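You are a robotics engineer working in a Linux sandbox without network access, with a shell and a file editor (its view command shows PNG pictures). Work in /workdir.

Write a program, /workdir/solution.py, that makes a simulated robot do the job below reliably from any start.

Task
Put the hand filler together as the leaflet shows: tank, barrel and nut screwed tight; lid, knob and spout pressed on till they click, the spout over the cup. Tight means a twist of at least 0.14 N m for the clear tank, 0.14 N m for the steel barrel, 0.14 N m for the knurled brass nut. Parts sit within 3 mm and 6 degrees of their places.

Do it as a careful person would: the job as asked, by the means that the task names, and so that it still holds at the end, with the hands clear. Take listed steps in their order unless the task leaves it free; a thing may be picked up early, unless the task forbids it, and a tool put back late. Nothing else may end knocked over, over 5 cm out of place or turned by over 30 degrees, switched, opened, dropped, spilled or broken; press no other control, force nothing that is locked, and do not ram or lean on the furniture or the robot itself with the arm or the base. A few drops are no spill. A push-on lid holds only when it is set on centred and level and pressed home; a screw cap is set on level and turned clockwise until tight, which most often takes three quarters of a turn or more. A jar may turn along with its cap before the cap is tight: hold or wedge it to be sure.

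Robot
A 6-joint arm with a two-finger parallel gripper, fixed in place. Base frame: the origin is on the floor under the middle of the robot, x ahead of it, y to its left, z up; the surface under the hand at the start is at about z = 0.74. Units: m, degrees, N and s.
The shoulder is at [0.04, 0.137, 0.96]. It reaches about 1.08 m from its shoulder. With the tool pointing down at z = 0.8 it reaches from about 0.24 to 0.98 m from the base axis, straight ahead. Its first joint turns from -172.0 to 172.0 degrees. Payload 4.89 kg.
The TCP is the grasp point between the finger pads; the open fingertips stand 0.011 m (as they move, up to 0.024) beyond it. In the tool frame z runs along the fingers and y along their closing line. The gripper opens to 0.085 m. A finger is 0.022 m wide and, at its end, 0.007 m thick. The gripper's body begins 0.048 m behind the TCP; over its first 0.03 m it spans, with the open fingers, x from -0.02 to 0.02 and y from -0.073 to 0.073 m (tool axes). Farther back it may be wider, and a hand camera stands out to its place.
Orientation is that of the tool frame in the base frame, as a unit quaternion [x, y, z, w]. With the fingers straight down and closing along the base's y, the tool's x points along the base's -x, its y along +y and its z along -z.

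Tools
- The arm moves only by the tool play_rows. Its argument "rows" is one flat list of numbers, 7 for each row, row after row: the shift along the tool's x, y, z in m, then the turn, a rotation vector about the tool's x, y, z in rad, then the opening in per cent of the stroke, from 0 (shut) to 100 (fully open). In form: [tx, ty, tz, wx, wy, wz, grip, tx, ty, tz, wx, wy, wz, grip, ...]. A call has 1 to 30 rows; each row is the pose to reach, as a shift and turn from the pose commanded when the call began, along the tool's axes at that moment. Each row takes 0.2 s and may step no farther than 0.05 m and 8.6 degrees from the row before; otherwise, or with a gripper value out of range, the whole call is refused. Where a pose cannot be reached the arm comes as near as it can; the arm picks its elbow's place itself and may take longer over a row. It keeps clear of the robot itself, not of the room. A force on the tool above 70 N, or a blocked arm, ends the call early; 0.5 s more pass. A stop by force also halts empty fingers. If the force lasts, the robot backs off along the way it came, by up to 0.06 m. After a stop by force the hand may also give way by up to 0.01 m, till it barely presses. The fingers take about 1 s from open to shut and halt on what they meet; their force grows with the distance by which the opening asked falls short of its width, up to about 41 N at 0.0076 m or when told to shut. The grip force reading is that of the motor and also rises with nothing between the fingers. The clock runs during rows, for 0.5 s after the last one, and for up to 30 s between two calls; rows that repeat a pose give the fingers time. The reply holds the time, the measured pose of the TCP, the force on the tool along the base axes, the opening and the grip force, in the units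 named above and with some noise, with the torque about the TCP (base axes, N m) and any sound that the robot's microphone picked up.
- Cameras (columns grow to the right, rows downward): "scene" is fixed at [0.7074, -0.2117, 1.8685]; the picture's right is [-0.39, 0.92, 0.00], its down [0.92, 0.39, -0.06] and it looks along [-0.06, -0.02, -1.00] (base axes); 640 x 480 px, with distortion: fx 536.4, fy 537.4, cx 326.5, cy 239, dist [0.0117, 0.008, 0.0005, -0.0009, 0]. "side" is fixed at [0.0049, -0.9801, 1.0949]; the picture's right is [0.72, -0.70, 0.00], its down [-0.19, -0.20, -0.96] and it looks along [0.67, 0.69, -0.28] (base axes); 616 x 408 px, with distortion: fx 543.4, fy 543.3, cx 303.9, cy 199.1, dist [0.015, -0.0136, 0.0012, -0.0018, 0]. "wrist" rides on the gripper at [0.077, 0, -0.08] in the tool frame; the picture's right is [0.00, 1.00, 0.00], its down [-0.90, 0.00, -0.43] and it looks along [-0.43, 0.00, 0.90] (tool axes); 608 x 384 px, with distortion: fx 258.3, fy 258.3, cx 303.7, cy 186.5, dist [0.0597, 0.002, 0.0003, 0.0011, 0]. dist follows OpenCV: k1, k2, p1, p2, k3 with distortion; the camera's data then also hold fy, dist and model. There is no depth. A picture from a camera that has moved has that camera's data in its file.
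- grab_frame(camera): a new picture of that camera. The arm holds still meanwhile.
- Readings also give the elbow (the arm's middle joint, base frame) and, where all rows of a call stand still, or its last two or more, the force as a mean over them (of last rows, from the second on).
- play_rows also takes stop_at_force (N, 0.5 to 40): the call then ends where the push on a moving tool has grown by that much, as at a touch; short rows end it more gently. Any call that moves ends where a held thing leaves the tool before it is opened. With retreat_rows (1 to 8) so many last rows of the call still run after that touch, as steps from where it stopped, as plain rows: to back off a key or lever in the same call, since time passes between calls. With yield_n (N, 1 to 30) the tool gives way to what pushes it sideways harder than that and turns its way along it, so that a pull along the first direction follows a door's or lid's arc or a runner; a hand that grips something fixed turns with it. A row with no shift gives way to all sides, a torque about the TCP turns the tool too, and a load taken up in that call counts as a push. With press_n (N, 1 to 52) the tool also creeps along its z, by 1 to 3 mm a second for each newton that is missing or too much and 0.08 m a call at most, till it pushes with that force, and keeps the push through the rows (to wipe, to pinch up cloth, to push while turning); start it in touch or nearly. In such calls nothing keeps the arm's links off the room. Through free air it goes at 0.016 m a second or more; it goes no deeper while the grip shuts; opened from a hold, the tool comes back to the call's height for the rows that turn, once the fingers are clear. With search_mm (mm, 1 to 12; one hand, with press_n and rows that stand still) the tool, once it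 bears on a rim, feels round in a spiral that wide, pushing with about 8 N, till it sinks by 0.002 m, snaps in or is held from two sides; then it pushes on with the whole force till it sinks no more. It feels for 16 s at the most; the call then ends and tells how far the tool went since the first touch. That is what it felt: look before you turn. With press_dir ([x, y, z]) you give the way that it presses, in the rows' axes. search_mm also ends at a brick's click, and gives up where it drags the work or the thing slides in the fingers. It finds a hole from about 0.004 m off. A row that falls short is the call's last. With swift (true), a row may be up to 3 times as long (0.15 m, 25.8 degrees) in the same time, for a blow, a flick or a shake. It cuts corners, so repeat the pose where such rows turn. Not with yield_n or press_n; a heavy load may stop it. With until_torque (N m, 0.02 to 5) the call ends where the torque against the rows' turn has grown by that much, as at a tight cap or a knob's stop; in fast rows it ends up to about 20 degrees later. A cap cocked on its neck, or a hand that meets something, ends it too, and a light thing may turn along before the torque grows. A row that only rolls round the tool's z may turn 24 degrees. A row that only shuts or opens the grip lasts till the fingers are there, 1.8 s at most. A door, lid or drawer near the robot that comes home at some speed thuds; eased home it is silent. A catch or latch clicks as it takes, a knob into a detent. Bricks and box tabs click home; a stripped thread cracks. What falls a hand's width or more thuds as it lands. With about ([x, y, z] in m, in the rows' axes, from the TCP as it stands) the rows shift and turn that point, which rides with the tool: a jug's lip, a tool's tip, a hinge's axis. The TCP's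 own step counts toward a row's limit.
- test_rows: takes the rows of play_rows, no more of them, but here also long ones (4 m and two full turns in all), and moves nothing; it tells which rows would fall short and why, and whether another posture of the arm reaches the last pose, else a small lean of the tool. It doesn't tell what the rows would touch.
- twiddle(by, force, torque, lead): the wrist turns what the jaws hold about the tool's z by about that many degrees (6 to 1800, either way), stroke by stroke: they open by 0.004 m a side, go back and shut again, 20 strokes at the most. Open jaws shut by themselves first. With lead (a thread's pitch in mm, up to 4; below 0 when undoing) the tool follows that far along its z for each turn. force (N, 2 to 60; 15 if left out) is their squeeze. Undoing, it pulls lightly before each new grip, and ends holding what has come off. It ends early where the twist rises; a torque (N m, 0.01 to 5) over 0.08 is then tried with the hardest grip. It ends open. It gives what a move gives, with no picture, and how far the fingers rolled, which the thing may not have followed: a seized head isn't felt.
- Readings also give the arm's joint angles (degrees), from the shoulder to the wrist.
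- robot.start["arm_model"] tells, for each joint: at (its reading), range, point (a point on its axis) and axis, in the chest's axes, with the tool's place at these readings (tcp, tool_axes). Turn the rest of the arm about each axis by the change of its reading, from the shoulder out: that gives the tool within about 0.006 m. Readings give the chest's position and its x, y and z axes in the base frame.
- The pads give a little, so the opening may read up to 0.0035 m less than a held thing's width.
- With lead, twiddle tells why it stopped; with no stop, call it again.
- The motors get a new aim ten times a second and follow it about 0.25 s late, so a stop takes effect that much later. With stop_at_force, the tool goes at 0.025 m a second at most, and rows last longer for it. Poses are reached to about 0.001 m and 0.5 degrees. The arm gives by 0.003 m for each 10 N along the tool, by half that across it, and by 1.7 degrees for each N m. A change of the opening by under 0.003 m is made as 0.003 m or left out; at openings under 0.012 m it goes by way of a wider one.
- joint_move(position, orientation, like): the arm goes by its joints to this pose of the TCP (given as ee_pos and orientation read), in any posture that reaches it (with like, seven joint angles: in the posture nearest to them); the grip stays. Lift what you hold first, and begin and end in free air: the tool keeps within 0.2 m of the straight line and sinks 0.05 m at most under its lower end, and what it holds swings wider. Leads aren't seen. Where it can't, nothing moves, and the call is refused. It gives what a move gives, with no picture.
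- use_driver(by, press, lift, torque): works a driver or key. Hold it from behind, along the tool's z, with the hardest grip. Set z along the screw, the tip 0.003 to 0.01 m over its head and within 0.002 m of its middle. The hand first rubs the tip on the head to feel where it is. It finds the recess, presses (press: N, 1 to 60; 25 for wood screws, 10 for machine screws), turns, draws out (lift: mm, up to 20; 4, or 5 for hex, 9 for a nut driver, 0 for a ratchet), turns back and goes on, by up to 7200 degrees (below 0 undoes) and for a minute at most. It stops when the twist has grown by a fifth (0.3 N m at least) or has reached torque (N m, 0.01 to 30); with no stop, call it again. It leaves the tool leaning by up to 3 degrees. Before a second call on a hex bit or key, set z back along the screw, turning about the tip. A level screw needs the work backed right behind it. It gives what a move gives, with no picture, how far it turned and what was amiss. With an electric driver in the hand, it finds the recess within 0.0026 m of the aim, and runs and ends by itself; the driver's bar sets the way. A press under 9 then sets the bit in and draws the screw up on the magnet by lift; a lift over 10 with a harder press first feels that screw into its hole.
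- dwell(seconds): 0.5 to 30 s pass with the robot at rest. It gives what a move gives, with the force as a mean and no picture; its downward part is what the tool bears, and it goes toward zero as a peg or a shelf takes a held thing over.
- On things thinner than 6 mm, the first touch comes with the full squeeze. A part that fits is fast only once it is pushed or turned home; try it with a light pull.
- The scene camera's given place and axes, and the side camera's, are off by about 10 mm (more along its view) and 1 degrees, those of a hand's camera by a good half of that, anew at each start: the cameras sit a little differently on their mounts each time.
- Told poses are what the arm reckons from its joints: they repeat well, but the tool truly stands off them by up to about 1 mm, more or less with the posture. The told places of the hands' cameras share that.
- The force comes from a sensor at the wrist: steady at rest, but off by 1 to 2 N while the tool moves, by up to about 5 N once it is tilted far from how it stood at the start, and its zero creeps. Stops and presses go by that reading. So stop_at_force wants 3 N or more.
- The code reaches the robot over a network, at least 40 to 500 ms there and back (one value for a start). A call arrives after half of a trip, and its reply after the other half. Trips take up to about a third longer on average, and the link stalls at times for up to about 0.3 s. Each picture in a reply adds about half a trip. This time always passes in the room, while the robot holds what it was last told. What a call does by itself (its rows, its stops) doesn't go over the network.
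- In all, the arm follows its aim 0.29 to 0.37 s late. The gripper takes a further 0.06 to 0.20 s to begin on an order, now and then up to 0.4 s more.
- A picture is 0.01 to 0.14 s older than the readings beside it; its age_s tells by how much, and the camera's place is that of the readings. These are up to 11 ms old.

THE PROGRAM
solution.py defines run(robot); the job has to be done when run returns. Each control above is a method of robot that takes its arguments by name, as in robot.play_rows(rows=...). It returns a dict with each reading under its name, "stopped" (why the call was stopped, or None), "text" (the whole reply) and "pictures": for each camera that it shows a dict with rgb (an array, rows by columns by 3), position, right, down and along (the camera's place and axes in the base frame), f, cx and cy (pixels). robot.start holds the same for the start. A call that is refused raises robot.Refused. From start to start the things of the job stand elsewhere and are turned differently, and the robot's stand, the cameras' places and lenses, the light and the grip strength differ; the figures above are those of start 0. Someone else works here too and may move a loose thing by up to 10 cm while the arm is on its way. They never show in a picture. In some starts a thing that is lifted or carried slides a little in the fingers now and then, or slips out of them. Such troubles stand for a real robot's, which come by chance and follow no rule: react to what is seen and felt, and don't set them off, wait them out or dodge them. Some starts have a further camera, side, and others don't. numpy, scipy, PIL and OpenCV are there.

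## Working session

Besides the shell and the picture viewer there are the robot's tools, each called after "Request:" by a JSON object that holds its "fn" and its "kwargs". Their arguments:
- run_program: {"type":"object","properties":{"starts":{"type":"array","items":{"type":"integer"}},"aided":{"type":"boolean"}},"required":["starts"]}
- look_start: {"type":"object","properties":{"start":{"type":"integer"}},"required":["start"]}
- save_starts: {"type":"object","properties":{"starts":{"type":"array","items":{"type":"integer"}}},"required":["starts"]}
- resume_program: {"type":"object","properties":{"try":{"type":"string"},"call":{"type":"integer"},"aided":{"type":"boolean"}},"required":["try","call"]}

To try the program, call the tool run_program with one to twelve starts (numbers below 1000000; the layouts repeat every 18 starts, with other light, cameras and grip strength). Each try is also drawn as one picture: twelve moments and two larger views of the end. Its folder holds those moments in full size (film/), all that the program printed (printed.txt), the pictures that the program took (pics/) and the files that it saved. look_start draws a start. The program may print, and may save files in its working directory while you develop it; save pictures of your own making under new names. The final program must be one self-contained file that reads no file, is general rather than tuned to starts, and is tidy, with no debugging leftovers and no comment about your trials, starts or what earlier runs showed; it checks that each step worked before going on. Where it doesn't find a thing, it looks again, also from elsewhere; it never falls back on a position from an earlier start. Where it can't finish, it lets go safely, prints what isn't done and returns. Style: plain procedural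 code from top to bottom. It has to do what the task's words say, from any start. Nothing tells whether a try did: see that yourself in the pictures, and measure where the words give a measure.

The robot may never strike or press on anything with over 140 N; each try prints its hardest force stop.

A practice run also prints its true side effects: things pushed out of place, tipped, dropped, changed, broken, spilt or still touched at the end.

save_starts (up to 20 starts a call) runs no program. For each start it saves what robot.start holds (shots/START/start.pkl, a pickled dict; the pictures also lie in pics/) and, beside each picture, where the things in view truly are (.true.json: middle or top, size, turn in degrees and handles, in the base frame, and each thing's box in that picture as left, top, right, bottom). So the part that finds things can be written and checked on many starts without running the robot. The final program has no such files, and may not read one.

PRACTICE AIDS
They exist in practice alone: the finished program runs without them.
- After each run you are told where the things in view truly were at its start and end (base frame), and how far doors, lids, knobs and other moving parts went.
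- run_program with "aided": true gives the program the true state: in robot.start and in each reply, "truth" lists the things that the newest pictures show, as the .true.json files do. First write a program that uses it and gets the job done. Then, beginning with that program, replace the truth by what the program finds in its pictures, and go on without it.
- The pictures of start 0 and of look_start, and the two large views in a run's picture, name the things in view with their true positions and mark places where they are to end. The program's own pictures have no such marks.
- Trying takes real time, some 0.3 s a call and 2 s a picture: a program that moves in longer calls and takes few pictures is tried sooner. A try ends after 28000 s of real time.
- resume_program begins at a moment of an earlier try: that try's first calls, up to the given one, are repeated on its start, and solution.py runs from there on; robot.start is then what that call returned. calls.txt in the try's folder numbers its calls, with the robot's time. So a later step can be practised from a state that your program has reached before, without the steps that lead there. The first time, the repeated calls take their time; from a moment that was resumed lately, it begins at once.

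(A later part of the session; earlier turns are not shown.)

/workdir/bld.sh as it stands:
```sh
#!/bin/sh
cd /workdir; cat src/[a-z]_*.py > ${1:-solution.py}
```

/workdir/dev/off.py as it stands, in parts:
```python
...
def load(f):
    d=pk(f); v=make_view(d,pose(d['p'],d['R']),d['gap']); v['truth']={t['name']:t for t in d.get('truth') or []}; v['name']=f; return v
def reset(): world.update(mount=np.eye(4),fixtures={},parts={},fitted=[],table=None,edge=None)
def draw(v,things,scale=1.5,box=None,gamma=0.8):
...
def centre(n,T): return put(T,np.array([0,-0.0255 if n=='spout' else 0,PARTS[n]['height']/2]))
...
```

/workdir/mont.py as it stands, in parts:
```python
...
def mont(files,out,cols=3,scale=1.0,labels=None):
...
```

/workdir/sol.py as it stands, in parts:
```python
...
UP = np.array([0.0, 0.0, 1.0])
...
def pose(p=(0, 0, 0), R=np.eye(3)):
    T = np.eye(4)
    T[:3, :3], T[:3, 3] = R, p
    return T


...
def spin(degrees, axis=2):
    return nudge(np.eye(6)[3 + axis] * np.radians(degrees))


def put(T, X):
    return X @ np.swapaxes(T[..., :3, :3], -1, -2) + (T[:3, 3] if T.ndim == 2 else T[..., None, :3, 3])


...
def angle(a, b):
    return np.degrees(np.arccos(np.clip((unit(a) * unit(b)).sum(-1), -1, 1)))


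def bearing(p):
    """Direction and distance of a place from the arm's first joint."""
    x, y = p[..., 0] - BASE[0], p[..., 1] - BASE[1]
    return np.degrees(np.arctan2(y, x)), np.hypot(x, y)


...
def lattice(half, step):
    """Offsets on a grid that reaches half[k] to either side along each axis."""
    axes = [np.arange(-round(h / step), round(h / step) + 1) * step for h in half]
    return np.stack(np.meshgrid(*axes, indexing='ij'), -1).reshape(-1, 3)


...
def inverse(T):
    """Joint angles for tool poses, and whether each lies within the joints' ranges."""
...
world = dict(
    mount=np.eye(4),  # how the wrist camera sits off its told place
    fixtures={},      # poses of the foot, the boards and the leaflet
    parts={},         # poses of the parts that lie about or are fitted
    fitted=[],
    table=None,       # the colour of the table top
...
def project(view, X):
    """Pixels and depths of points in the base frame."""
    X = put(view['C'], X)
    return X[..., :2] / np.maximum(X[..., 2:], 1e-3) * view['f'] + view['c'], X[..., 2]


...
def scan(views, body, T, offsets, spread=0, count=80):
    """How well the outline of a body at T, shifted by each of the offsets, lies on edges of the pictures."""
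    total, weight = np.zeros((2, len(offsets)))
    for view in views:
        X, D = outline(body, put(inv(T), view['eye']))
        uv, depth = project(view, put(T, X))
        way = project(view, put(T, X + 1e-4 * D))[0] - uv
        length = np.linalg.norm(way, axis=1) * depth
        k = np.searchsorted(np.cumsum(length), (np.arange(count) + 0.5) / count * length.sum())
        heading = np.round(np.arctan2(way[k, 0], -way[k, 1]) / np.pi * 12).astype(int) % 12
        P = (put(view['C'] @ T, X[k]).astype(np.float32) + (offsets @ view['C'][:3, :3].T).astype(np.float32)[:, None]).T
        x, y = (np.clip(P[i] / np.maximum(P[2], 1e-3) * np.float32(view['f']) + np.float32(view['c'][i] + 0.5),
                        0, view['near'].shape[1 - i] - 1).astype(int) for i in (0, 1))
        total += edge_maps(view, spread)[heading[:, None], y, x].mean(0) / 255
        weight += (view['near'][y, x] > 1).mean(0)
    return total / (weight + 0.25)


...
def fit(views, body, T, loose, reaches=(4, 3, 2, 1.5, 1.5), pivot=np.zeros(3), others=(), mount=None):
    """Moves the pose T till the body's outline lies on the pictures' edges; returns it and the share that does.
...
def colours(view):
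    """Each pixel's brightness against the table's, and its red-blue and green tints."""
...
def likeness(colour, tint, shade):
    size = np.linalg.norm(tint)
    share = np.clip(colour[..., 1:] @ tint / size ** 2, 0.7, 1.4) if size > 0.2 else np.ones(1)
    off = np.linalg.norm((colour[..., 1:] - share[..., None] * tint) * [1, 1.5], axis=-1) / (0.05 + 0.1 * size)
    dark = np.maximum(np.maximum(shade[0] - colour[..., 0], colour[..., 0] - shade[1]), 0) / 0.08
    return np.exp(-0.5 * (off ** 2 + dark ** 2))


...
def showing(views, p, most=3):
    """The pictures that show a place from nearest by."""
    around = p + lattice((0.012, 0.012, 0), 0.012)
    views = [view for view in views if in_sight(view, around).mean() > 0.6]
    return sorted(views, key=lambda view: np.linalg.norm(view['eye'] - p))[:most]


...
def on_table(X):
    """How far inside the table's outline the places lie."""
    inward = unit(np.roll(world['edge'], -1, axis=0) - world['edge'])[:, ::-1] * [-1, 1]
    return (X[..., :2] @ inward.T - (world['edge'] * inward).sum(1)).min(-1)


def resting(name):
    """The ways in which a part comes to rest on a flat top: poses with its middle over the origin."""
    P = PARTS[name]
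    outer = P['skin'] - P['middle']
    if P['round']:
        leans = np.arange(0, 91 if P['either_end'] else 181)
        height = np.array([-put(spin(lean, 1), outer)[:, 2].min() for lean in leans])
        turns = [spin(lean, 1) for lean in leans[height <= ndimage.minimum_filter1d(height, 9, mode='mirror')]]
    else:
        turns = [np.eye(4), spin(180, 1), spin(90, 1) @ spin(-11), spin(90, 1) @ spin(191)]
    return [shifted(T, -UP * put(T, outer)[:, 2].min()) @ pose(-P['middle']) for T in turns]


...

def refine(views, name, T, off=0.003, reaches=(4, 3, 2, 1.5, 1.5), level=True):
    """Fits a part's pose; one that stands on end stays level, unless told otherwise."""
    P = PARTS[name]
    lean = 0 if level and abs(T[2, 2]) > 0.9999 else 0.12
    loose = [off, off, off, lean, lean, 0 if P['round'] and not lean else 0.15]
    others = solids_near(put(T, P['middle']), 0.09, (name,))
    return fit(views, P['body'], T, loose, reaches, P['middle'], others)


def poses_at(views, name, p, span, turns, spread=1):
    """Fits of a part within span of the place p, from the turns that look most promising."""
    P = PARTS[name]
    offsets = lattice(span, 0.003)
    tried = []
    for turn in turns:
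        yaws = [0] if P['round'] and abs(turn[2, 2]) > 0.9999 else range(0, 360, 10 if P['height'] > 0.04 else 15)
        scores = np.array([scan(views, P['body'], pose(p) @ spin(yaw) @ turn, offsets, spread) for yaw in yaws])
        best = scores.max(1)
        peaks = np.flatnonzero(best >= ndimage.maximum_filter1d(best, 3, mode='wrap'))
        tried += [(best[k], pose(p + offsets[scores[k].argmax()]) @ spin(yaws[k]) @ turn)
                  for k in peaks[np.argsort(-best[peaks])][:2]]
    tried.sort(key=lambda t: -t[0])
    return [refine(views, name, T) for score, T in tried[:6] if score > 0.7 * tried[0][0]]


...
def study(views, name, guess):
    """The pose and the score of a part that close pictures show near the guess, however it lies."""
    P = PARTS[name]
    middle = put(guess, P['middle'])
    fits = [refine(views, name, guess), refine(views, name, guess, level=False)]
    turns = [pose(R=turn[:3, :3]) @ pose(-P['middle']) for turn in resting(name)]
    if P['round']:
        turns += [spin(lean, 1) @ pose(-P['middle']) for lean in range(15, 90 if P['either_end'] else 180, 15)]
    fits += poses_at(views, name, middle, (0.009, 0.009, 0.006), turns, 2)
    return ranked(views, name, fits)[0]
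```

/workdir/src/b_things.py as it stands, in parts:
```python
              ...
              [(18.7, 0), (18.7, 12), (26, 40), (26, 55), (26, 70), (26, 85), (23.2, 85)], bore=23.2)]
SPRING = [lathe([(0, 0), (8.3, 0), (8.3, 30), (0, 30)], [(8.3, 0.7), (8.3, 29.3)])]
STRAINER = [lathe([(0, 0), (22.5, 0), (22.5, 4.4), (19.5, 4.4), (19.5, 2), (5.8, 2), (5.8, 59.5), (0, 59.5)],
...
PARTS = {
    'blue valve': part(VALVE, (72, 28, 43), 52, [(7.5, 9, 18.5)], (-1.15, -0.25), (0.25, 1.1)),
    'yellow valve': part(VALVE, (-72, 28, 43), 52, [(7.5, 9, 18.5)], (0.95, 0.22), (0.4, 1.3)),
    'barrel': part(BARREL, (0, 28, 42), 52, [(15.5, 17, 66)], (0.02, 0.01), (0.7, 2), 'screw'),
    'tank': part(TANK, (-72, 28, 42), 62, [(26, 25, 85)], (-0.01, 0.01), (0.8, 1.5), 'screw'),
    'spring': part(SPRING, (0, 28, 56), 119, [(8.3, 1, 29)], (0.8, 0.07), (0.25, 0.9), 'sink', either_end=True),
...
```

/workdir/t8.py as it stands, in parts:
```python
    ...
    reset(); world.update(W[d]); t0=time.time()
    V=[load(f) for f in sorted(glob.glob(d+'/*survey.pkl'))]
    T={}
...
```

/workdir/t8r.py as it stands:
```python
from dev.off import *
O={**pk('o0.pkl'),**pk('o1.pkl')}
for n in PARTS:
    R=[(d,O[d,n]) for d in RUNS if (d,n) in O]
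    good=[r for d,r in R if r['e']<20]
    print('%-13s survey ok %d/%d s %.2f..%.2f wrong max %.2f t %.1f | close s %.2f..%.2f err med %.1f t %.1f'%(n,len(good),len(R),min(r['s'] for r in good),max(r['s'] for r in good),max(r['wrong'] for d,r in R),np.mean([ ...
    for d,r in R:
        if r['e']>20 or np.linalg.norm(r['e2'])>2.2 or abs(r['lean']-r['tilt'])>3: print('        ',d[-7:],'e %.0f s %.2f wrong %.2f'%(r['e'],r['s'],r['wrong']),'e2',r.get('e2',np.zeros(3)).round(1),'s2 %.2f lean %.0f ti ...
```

```bash
cd /workdir && python - <<'E'
s=open('src/c_vision.py').read()
s=s.replace("length = np.linalg.norm(way, axis=1) * depth\n        k = np.search","length = np.linalg.norm(way, axis=1) * np.abs(depth)\n        k = np.search")
open('src/c_vision.py','w').write(s)
E
./bld.sh sol.py; export OMP_NUM_THREADS=1 OPENBLAS_NUM_THREADS=1; time (python t8.py 0 2 & python t8.py 1 2; wait); python t8r.py
```

```text
blue valve    survey ok 18/18 s 0.32..0.48 wrong max 0.00 t 0.6 | close s 0.14..0.44 err med 0.9 t 1.7
         start44 e 3 s 0.32 wrong 0.00 e2 [ 4.5 -1.5 -3.7] s2 0.14 lean 44 tilt 0
yellow valve  survey ok 18/18 s 0.52..0.68 wrong max 0.42 t 0.9 | close s 0.27..0.66 err med 1.1 t 1.6
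         start44 e 4 s 0.53 wrong 0.26 e2 [ 5.3 -0.5 -5.6] s2 0.27 lean 31 tilt 0
barrel        survey ok 13/18 s 0.25..0.45 wrong max 0.41 t 1.9 | close s 0.30..0.49 err med 1.1 t 2.8
         start37 e 710 s 0.41 wrong 0.41 e2 [-706.1   73.    -5.9] s2 0.00 lean 91 tilt 91
         start42 e 638 s 0.35 wrong 0.35 e2 [-632.9   77.     0.2] s2 0.00 lean 95 tilt 91
         start44 e 900 s 0.37 wrong 0.37 e2 [104.9 894.3  -5.9] s2 0.00 lean 92 tilt 91
         start52 e 791 s 0.32 wrong 0.32 e2 [-784.2  105.6    0.3] s2 0.00 lean 85 tilt 91
         start53 e 506 s 0.41 wrong 0.41 e2 [-15.4 505.7   7. ] s2 0.00 lean 88 tilt 91
tank          survey ok 18/18 s 0.21..0.47 wrong max 0.14 t 2.4 | close s 0.09..0.60 err med 1.3 t 2.7
         start44 e 3 s 0.38 wrong 0.09 e2 [ 3.7 -1.9 -4.4] s2 0.09 lean 91 tilt 90
spring        survey ok 18/18 s 0.28..0.53 wrong max 0.00 t 0.4 | close s 0.26..0.57 err med 1.4 t 1.0
         start10 e 13 s 0.45 wrong 0.00 e2 [ 3.2  0.8 -5.4] s2 0.26 lean 16 tilt 0
         start36 e 14 s 0.36 wrong 0.00 e2 [-0.2 -1.4 -4.4] s2 0.31 lean 0 tilt 0
         start44 e 2 s 0.43 wrong 0.00 e2 [-0.4 -4.  -6.2] s2 0.34 lean 0 tilt 0
         start52 e 2 s 0.44 wrong 0.00 e2 [-1.2  0.3  4.6] s2 0.51 lean 0 tilt 0
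strainer      survey ok 18/18 s 0.35..0.55 wrong max 0.00 t 0.5 | close s 0.24..0.53 err med 1.6 t 2.3
         start36 e 1 s 0.45 wrong 0.00 e2 [ 0.2 -0.5  2.2] s2 0.44 lean 0 tilt 0
         start44 e 2 s 0.42 wrong 0.00 e2 [ 3.8 -2.7 -5.4] s2 0.24 lean 0 tilt 0
         start52 e 1 s 0.49 wrong 0.00 e2 [-1.2 -0.4  2. ] s2 0.48 lean 0 tilt 0
piston        survey ok 15/18 s 0.28..0.39 wrong max 0.31 t 2.1 | close s 0.21..0.39 err med 0.9 t 2.2
         start37 e 86 s 0.31 wrong 0.31 e2 [ 66.2  23.7 -30.2] s2 0.24 lean 76 tilt 0
         start44 e 3 s 0.30 wrong 0.15 e2 [ 1.2 -3.9 -4.5] s2 0.21 lean 0 tilt 0
         start47 e 91 s 0.23 wrong 0.23 e2 [-75.5  66.   -7.4] s2 0.09 lean 61 tilt 0
         start51 e 759 s 0.31 wrong 0.31 e2 [ -7.3 758.9  -7.6] s2 0.00 lean 0 tilt 0
lid           survey ok 18/18 s 0.28..0.47 wrong max 0.12 t 0.7 | close s 0.14..0.34 err med 0.8 t 1.6
         start10 e 2 s 0.46 wrong 0.09 e2 [ 0.1  0.6 -0.4] s2 0.25 lean 3 tilt 0
         start44 e 4 s 0.41 wrong 0.10 e2 [ 4.  -1.9 -4.2] s2 0.14 lean 0 tilt 0
nut           survey ok 18/18 s 0.30..0.75 wrong max 0.30 t 0.9 | close s 0.30..0.65 err med 1.0 t 1.6
         start44 e 4 s 0.30 wrong 0.14 e2 [-0.7 -4.3 -1.8] s2 0.30 lean 0 tilt 0
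ring          survey ok 18/18 s 0.48..0.72 wrong max 0.00 t 0.4 | close s 0.16..0.70 err med 1.2 t 1.1
         start10 e 1 s 0.52 wrong 0.00 e2 [ 0.3 -0.3  0.9] s2 0.52 lean 4 tilt 0
         start44 e 4 s 0.56 wrong 0.00 e2 [ 1.  -3.6 -4.9] s2 0.16 lean 0 tilt 0
knob          survey ok 18/18 s 0.28..0.46 wrong max 0.25 t 1.1 | close s 0.09..0.41 err med 1.0 t 1.5
         start44 e 1 s 0.34 wrong 0.01 e2 [-2.5  0.2 -0. ] s2 0.09 lean 0 tilt 0
cup           survey ok 18/18 s 0.38..0.63 wrong max 0.00 t 0.9 | close s 0.28..0.70 err med 1.0 t 1.7
         start44 e 4 s 0.38 wrong 0.00 e2 [ 4.6  1.4 -5.5] s2 0.28 lean 12 tilt 0
spout         survey ok 17/18 s 0.35..0.61 wrong max 0.51 t 4.2 | close s 0.19..0.39 err med 6.8 t 1.3
         start36 e 10 s 0.46 wrong 0.17 e2 [ 0.4  0.1 10.3] s2 0.35 lean 90 tilt 90
         start37 e 10 s 0.39 wrong 0.22 e2 [ 0.3 -0.9 10.4] s2 0.24 lean 91 tilt 90
         start38 e 11 s 0.49 wrong 0.19 e2 [-0.6 -0.1 10.9] s2 0.34 lean 92 tilt 90
         start39 e 10 s 0.48 wrong 0.19 e2 [13.1 48.5  9.4] s2 0.37 lean 90 tilt 90
         start42 e 9 s 0.45 wrong 0.13 e2 [-0.5 -0.9  5.1] s2 0.37 lean 91 tilt 90
         start43 e 4 s 0.46 wrong 0.19 e2 [-0.2 -0.   3. ] s2 0.37 lean 89 tilt 90
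         start40 e 7 s 0.49 wrong 0.15 e2 [-0.3 -0.5  6.6] s2 0.39 lean 90 tilt 90
         start41 e 52 s 0.51 wrong 0.51 e2 [-6.5 50.2  9.8] s2 0.33 lean 89 tilt 90
         start44 e 11 s 0.35 wrong 0.24 e2 [-0.8 -0.7  3.4] s2 0.19 lean 92 tilt 90
         start45 e 11 s 0.47 wrong 0.22 e2 [-46.   17.7  10.8] s2 0.34 lean 91 tilt 90
         start47 e 11 s 0.53 wrong 0.18 e2 [-1.3 -0.2  9.4] s2 0.32 lean 90 tilt 90
         start48 e 7 s 0.46 wrong 0.24 e2 [1.1 0.5 6.7] s2 0.36 lean 91 tilt 90
         start50 e 8 s 0.45 wrong 0.18 e2 [-1.2  0.2  4. ] s2 0.34 lean 91 tilt 90
         start51 e 9 s 0.42 wrong 0.18 e2 [45.6 21.5 10.5] s2 0.32 lean 89 tilt 90
         start53 e 11 s 0.40 wrong 0.14 e2 [-1.2  0.   8.7] s2 0.28 lean 88 tilt 90
real	6m4.899s
user	11m40.593s
sys	0m2.863s
```

```bash
cd /workdir && cat > t10.py <<'E'
from dev.off import *
O={**pk('o0.pkl'),**pk('o1.pkl')}
ims=[]
for arg in sys.argv[1:]:
    n,ks=arg.split(':')
    for k in ks.split(','):
        d=[d for d in RUNS if d.endswith('start'+k)][0]; reset(); world.update(O[d])
        C=[load(f) for f in sorted(glob.glob(d+'/*_'+TN[n].replace(' ','_')+'.pkl'))][:2]
        A=O[d,n]['A']
        for v in C: ims.append(draw(v,[(PARTS[n]['body'],A)],320,np.vstack([put(A,PARTS[n]['skin']),O[d,n]['truth']['centre']])))
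mont(ims,'v/a.png',4)
E
python t10.py spout:36,39,41,45,10,52 spring:10,36,52,43
```

```text
(no output)
```

View /workdir/v/a.png

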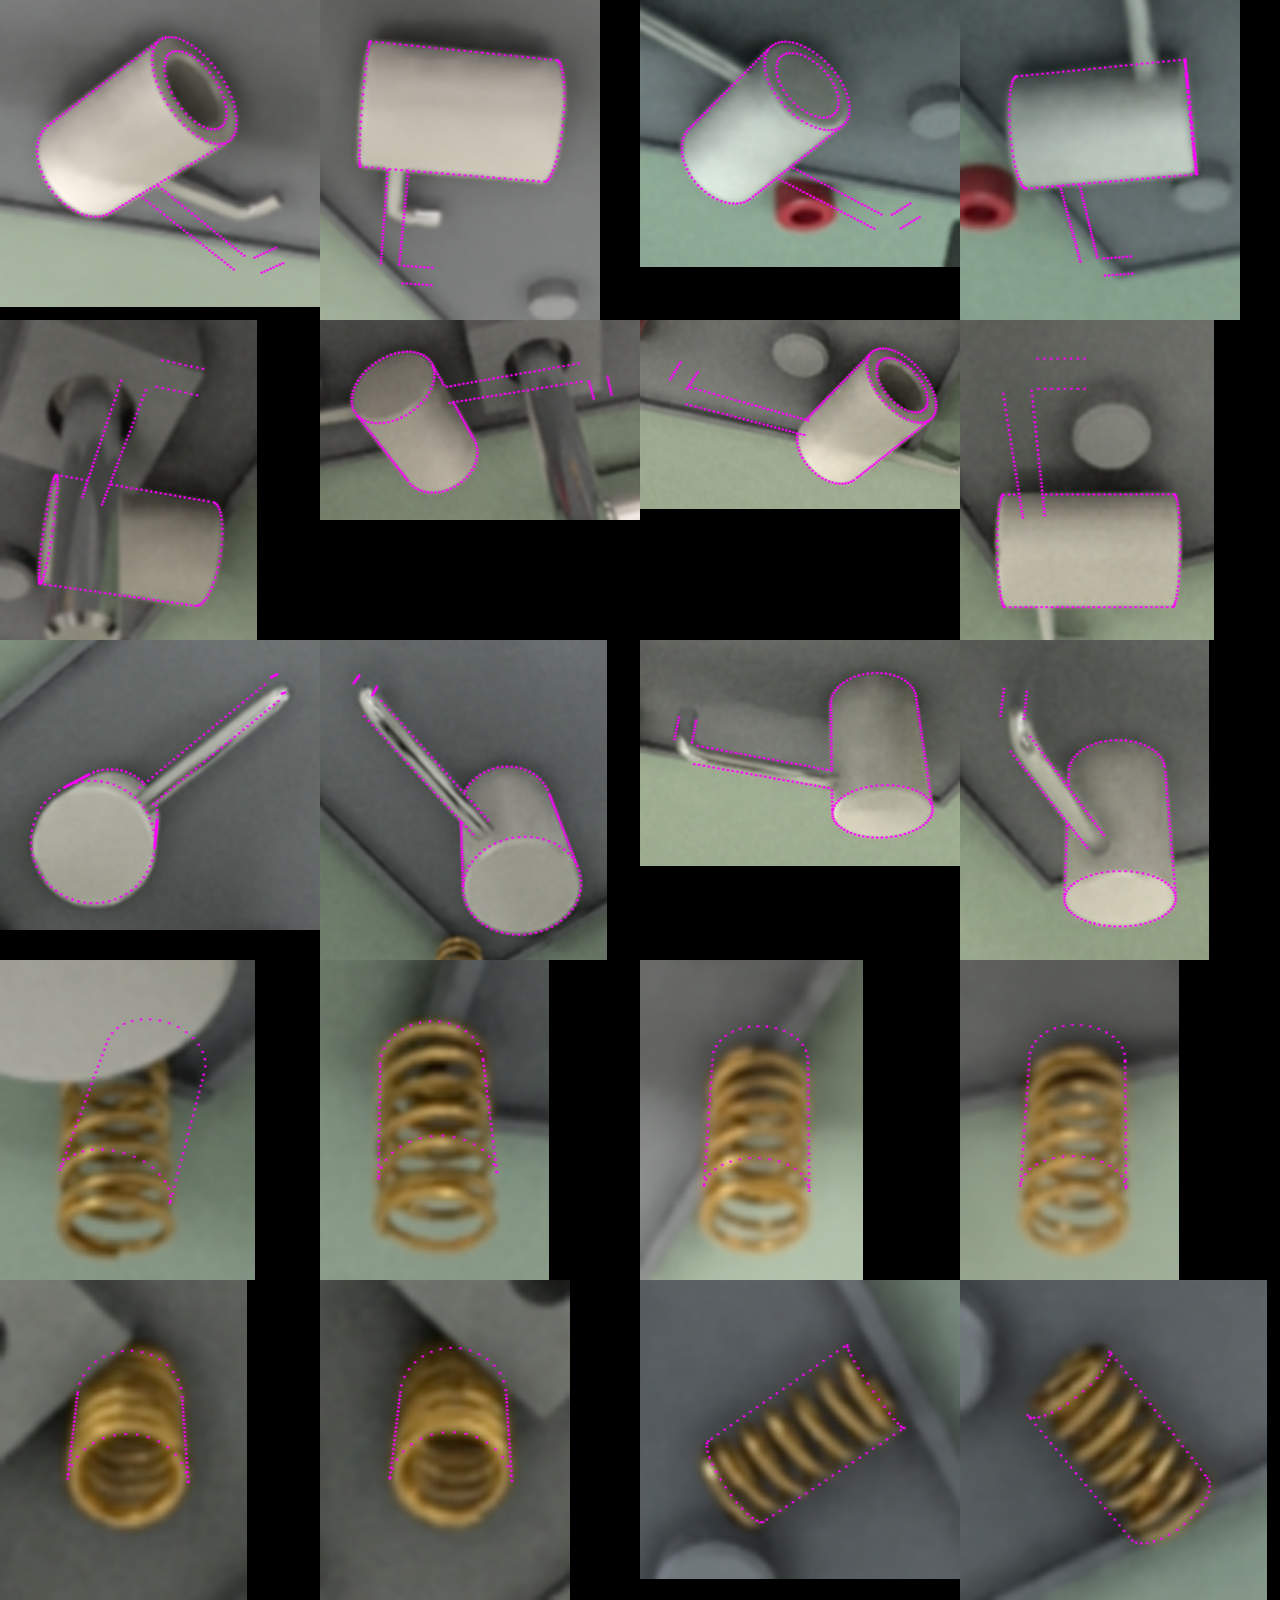

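```bash
cd /workdir && python - <<'E'
s=open('src/d_finding.py').read()
s=s.replace("spin(90, 1) @ spin(-11), spin(90, 1) @ spin(191)]","spin(90, 1) @ spin(11), spin(90, 1) @ spin(169)]")
s=s.replace('''def refine(views''','''def as_solid(views, name):
    """The pictures as they suit a part: for the spring, its colour alone, with the gaps between its coils filled."""
    if name != 'spring':
        return views
    for view in views:
        if 'coil' not in view:
            like = likeness(colours(view), PARTS[name]['tint'], (0.12, 2)).astype(np.float32)
            like = cv2.GaussianBlur(np.minimum(3 * like, 1), (0, 0), 0.6)
            like = cv2.morphologyEx(like, cv2.MORPH_CLOSE, cv2.getStructuringElement(cv2.MORPH_ELLIPSE, (13, 13)))
            view['coil'] = dict(image=np.dstack([60 + 80 * like] * 3), maps={})
    return [dict(view, **view['coil']) for view in views]


def refine(views''')
s=s.replace("return fit(views, P['body'], T, loose","return fit(as_solid(views, name), P['body'], T, loose")
s=s.replace("""    offsets = lattice(span, 0.003)
""","""    offsets, seen = lattice(span, 0.003), as_solid(views, name)
""").replace("scores = np.array([scan(views, P['body'], pose(p)","scores = np.array([scan(seen, P['body'], pose(p)")
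s=s.replace("""range(15, 90 if P['either_end'] else 180, 15)]
""","""range(15, 90 if P['either_end'] else 180, 15)]
    else:
        turns += [spin(90, 1) @ spin(roll) @ pose(-P['middle']) for roll in range(-180, 1, 20)]
""")
open('src/d_finding.py','w').write(s)
s=open('src/b_things.py').read()
s=s.replace("[(8.3, 0.7), (8.3, 29.3)]","[(8.3, 0), (8.3, 30)]")
open('src/b_things.py','w').write(s)
E
./bld.sh sol.py; cat > t11.py <<'E'
from dev.off import *
O={**pk('o0.pkl'),**pk('o1.pkl')}
ims=[]
for k in (10,36,52,43,48,45):
    d=[d for d in RUNS if d.endswith('start%d'%k)][0]; reset(); world.update(O[d]); n='spring'
    C=[load(f) for f in sorted(glob.glob(d+'/*_'+TN[n].replace(' ','_')+'.pkl'))][:2]
    A,s=study(C,n,O[d,n]['A']); t=O[d,n]['truth']; print(k,s,(centre(n,A)-t['centre'])*1000,angle(A[:3,2],UP),t['tilt'])
    for v,w in zip(C,as_solid(C,n)):
        box=np.vstack([put(A,PARTS[n]['skin']),t['centre']])
        ims+=[draw(v,[(PARTS[n]['body'],A)],200,box),draw(w,[],200,box)]
for k in (37,42,53,47):
    d=[d for d in RUNS if d.endswith('start%d'%k)][0]; reset(); world.update(O[d]); n='barrel' if k!=47 else 'piston'
    V=[load(f) for f in sorted(glob.glob(d+'/*survey.pkl'))]; A=O[d,n]['A']
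    v=showing(V,A[:3,3])[0]; print(A[:3,3],on_table(A[:3,3]),bearing(A[:3,3]))
    ims.append(draw(v,[(PARTS[n]['body'],A)],200,A[:3,3]+lattice((.15,.15,0),.15)))
mont(ims,'v/a.png',8)
E
python t11.py
```

```text
10 0.5038220843940967 [-0.2208  0.1358 -0.1979] 0.0 0
36 0.4358104970549954 [-0.7004 -1.0495  1.2563] 0.0 0
52 0.28784535102871145 [-1.1813  1.0693  0.7954] 0.0 0
43 0.42107841367265586 [ 0.6503 -0.2262 -0.7369] 88.95745219816253 90
48 0.23958003534532757 [ 0.4615 -0.6126 -0.1598] 44.25866273251037 43
45 0.3232066775289176 [ 1.174   0.5958 -0.5951] 92.76842800605571 90
[0.0234 0.7687 0.7569] 0.22445452133906763 (np.float64(92.72355219296026), np.float64(0.76957230424507))
[0.0169 0.6875 0.7656] 0.2827657977848128 (np.float64(93.5901603115953), np.float64(0.6888046136930055))
[0.7067 0.0744 0.7604] 0.24518079826561415 (np.float64(6.562718473299207), np.float64(0.6510029488393405))
[ 0.6869 -0.5691  0.762 ] 0.24643402714941953 (np.float64(-42.235878521826955), np.float64(0.8466805951023287))
```

View /workdir/v/a.png

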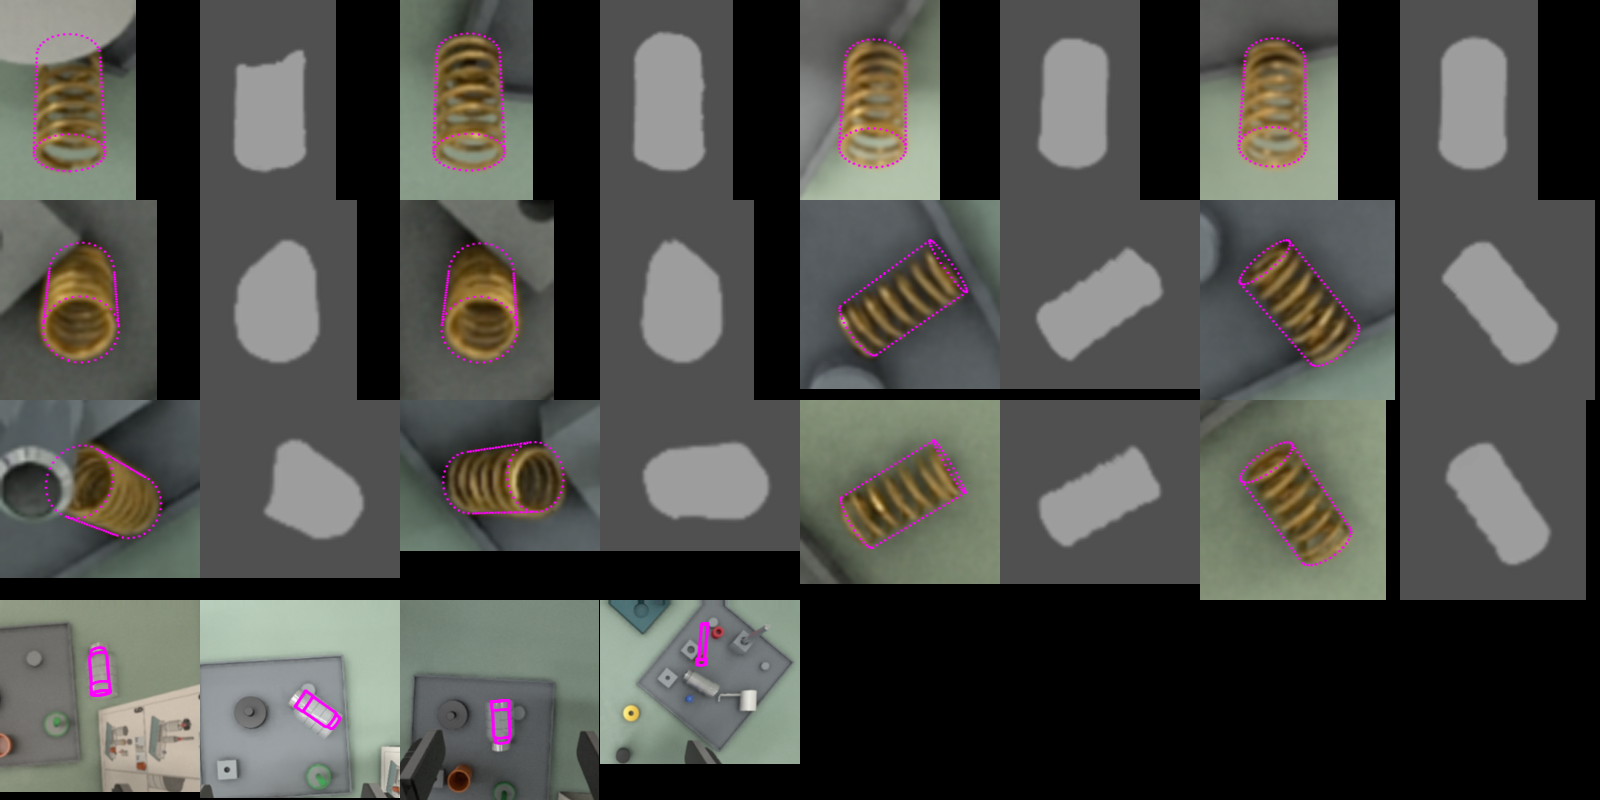

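```bash
cd /workdir && python - <<'E'
from dev.off import *
d=RUNS[1]
for f in sorted(glob.glob(d+'/*survey.pkl'))[:2]+sorted(glob.glob(d+'/*foot.pkl')):
    v=load(f); c=np.array(load(sorted(glob.glob(d+'/*foot.pkl'))[0])['truth']['filler foot']['centre']); az=bearing(c)[0]
    R=v['tool'][:3,:3]@DOWN[:3,:3]; e=Rotation.from_matrix(R).as_euler('ZYX',degrees=True); print(e-[az,0,0],bearing(v['eye'])[0]-az,bearing(v['eye'])[1],v['eye'][2],v['tool'][2,3],np.degrees(inverse(v['tool'])[0]).round(0), project(v,c))
s=pk('shots/0/start.pkl'); print(s.keys(), s['pictures']['scene'].keys(), s['orientation'], s['ee_pos'])
E
tail -30 runs/018_start10/printed.txt; cat runs/018_start10/calls.txt | tail -5
```

```text
[-55.0286  25.4009  -0.1284] 34.993707841281164 0.6700292829421709 1.1192000000000002 1.0148 [[-15.  27.  76.  92.  67.  65.]] (array([192.5998, 449.6457]), array(0.3543))
[-69.9729  25.7081  -0.0224] 19.90777235975801 0.6700850468410707 1.1191000000000002 1.0144 [[-30.  27.  76.  92.  67.  65.]] (array([247.0785, 344.2631]), array(0.3527))
[-109.8803   -0.1065   -0.0424] 8.338350886494304 0.6721745011527887 0.9816000000000003 0.9024 [[-37.  26.  94. 120.  90. 100.]] (array([304.0527, 186.4262]), array(0.2392))
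[-35.1222  -9.8941  -0.2272] 6.699436552308665 0.5438584558504171 0.9201000000000003 0.8555 [[-36.  25. 108. 142.  94.  25.]] (array([304.5173, 187.1313]), array(0.1894))
[34.9717 20.2036  0.0783] -1.3385259150575912 0.6106002047166377 1.0238 0.9231 [[-33.  34.  75.  94. 103. -39.]] (array([303.7721, 187.2178]), array(0.2589))
[110.0396  -0.0668   0.2473] -6.6504317581937755 0.6625187242636997 0.9364000000000002 0.8573 [[ -39.   29.   98.  126.   90. -123.]] (array([302.6179, 186.9629]), array(0.189))
dict_keys(['stopped', 'text', 'clock', 'ee_pos', 'orientation', 'force', 'wrist_torque', 'finger_gap', 'grasp_force', 'joint angles', 'elbow', 'chest position', 'chest axes', 'pictures', 'arm_model']) dict_keys(['position', 'right', 'down', 'along', 'f', 'cx', 'cy', 'fy', 'dist', 'model', 'age_s', 'rgb']) [0.001, 1.0, 0.001, -0.001] [0.5218, 0.2033, 1.0424]
   truth orange drip cup [0.649, 0.008, 0.813] -126.0 0 [0.795, 0.832]
   truth orange drip cup [0.658, -0.222, 0.774] 148.0 0 [0.755, 0.792]
lower          t=506.8 p=[ 658.8 -221.7  789.7] F=[0.1, -1.2, 0.0] T=[0.09, -0.04, 0.03] gap=0.0390 gf=28.6 stop=stopped in row 4: the force on the tool changed by as much as was aske 
   truth orange drip cup [0.658, -0.222, 0.765] 148.0 0 [0.747, 0.783]
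   truth orange drip cup [0.658, -0.222, 0.765] 148.0 0 [0.747, 0.783]
at             t=516.0 p=[ 714.9 -559.   788.3] F=[-0.4, -0.8, -0.4] T=[0.08, -0.07, 0.08] gap=0.0419 gf=0.0 stop= 
shut           t=517.8 p=[ 714.8 -559.2  788.4] F=[-0.5, -1.5, -0.2] T=[0.09, -0.06, 0.09] gap=0.0301 gf=28.9 stop= 
   truth white spout [0.694, -0.558, 0.818] -94.0 1 [0.795, 0.841]
   truth white spout [0.655, -0.184, 0.83] 5.0 1 [0.807, 0.853]
    ramp z 847.8 F [-0.2, -1.1, -0.9] 
    ramp z 846.0 F [0.1, -0.7, -1.2] 
    ramp z 844.1 F [0.0, -0.8, -0.8] 
    ramp z 841.8 F [0.1, -1.4, -1.1] 
    ramp z 839.6 F [-0.1, -1.2, -0.9] 
    ramp z 837.9 F [0.4, -1.1, -1.2] 
    ramp z 835.9 F [-0.1, -1.0, -0.9] 
    ramp z 833.7 F [-0.1, -1.1, -1.1] 
    ramp z 832.0 F [0.5, -1.3, -0.8] 
    ramp z 830.2 F [0.8, -2.2, -0.9] 
    ramp z 828.1 F [0.1, -1.1, -1.1] 
    ramp z 825.8 F [0.6, -2.0, -1.1] 
    ramp z 825.5 F [-0.2, -3.2, 3.4] 
    ramp z 825.4 F [0.7, -1.5, 5.9] 
    ramp z 825.3 F [-1.3, -1.9, 10.9] 
    ramp z 824.1 F [0.7, -1.6, 14.6] ['heard: snap']
    ramp z 824.1 F [-0.7, -1.1, 18.4] 
    ramp z 824.0 F [-1.8, -0.2, 23.1] 
    ramp z 823.9 F [-3.0, 0.4, 27.7] 
   truth white spout [0.656, -0.185, 0.805] 5.0 0 [0.782, 0.827]
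   truth white spout [0.656, -0.185, 0.805] 5.0 0 [0.782, 0.827]
236 550.9 s play_rows
237 551.0 s grab_frame
238 553.2 s play_rows
239 555.0 s play_rows
240 555.1 s grab_frame
```

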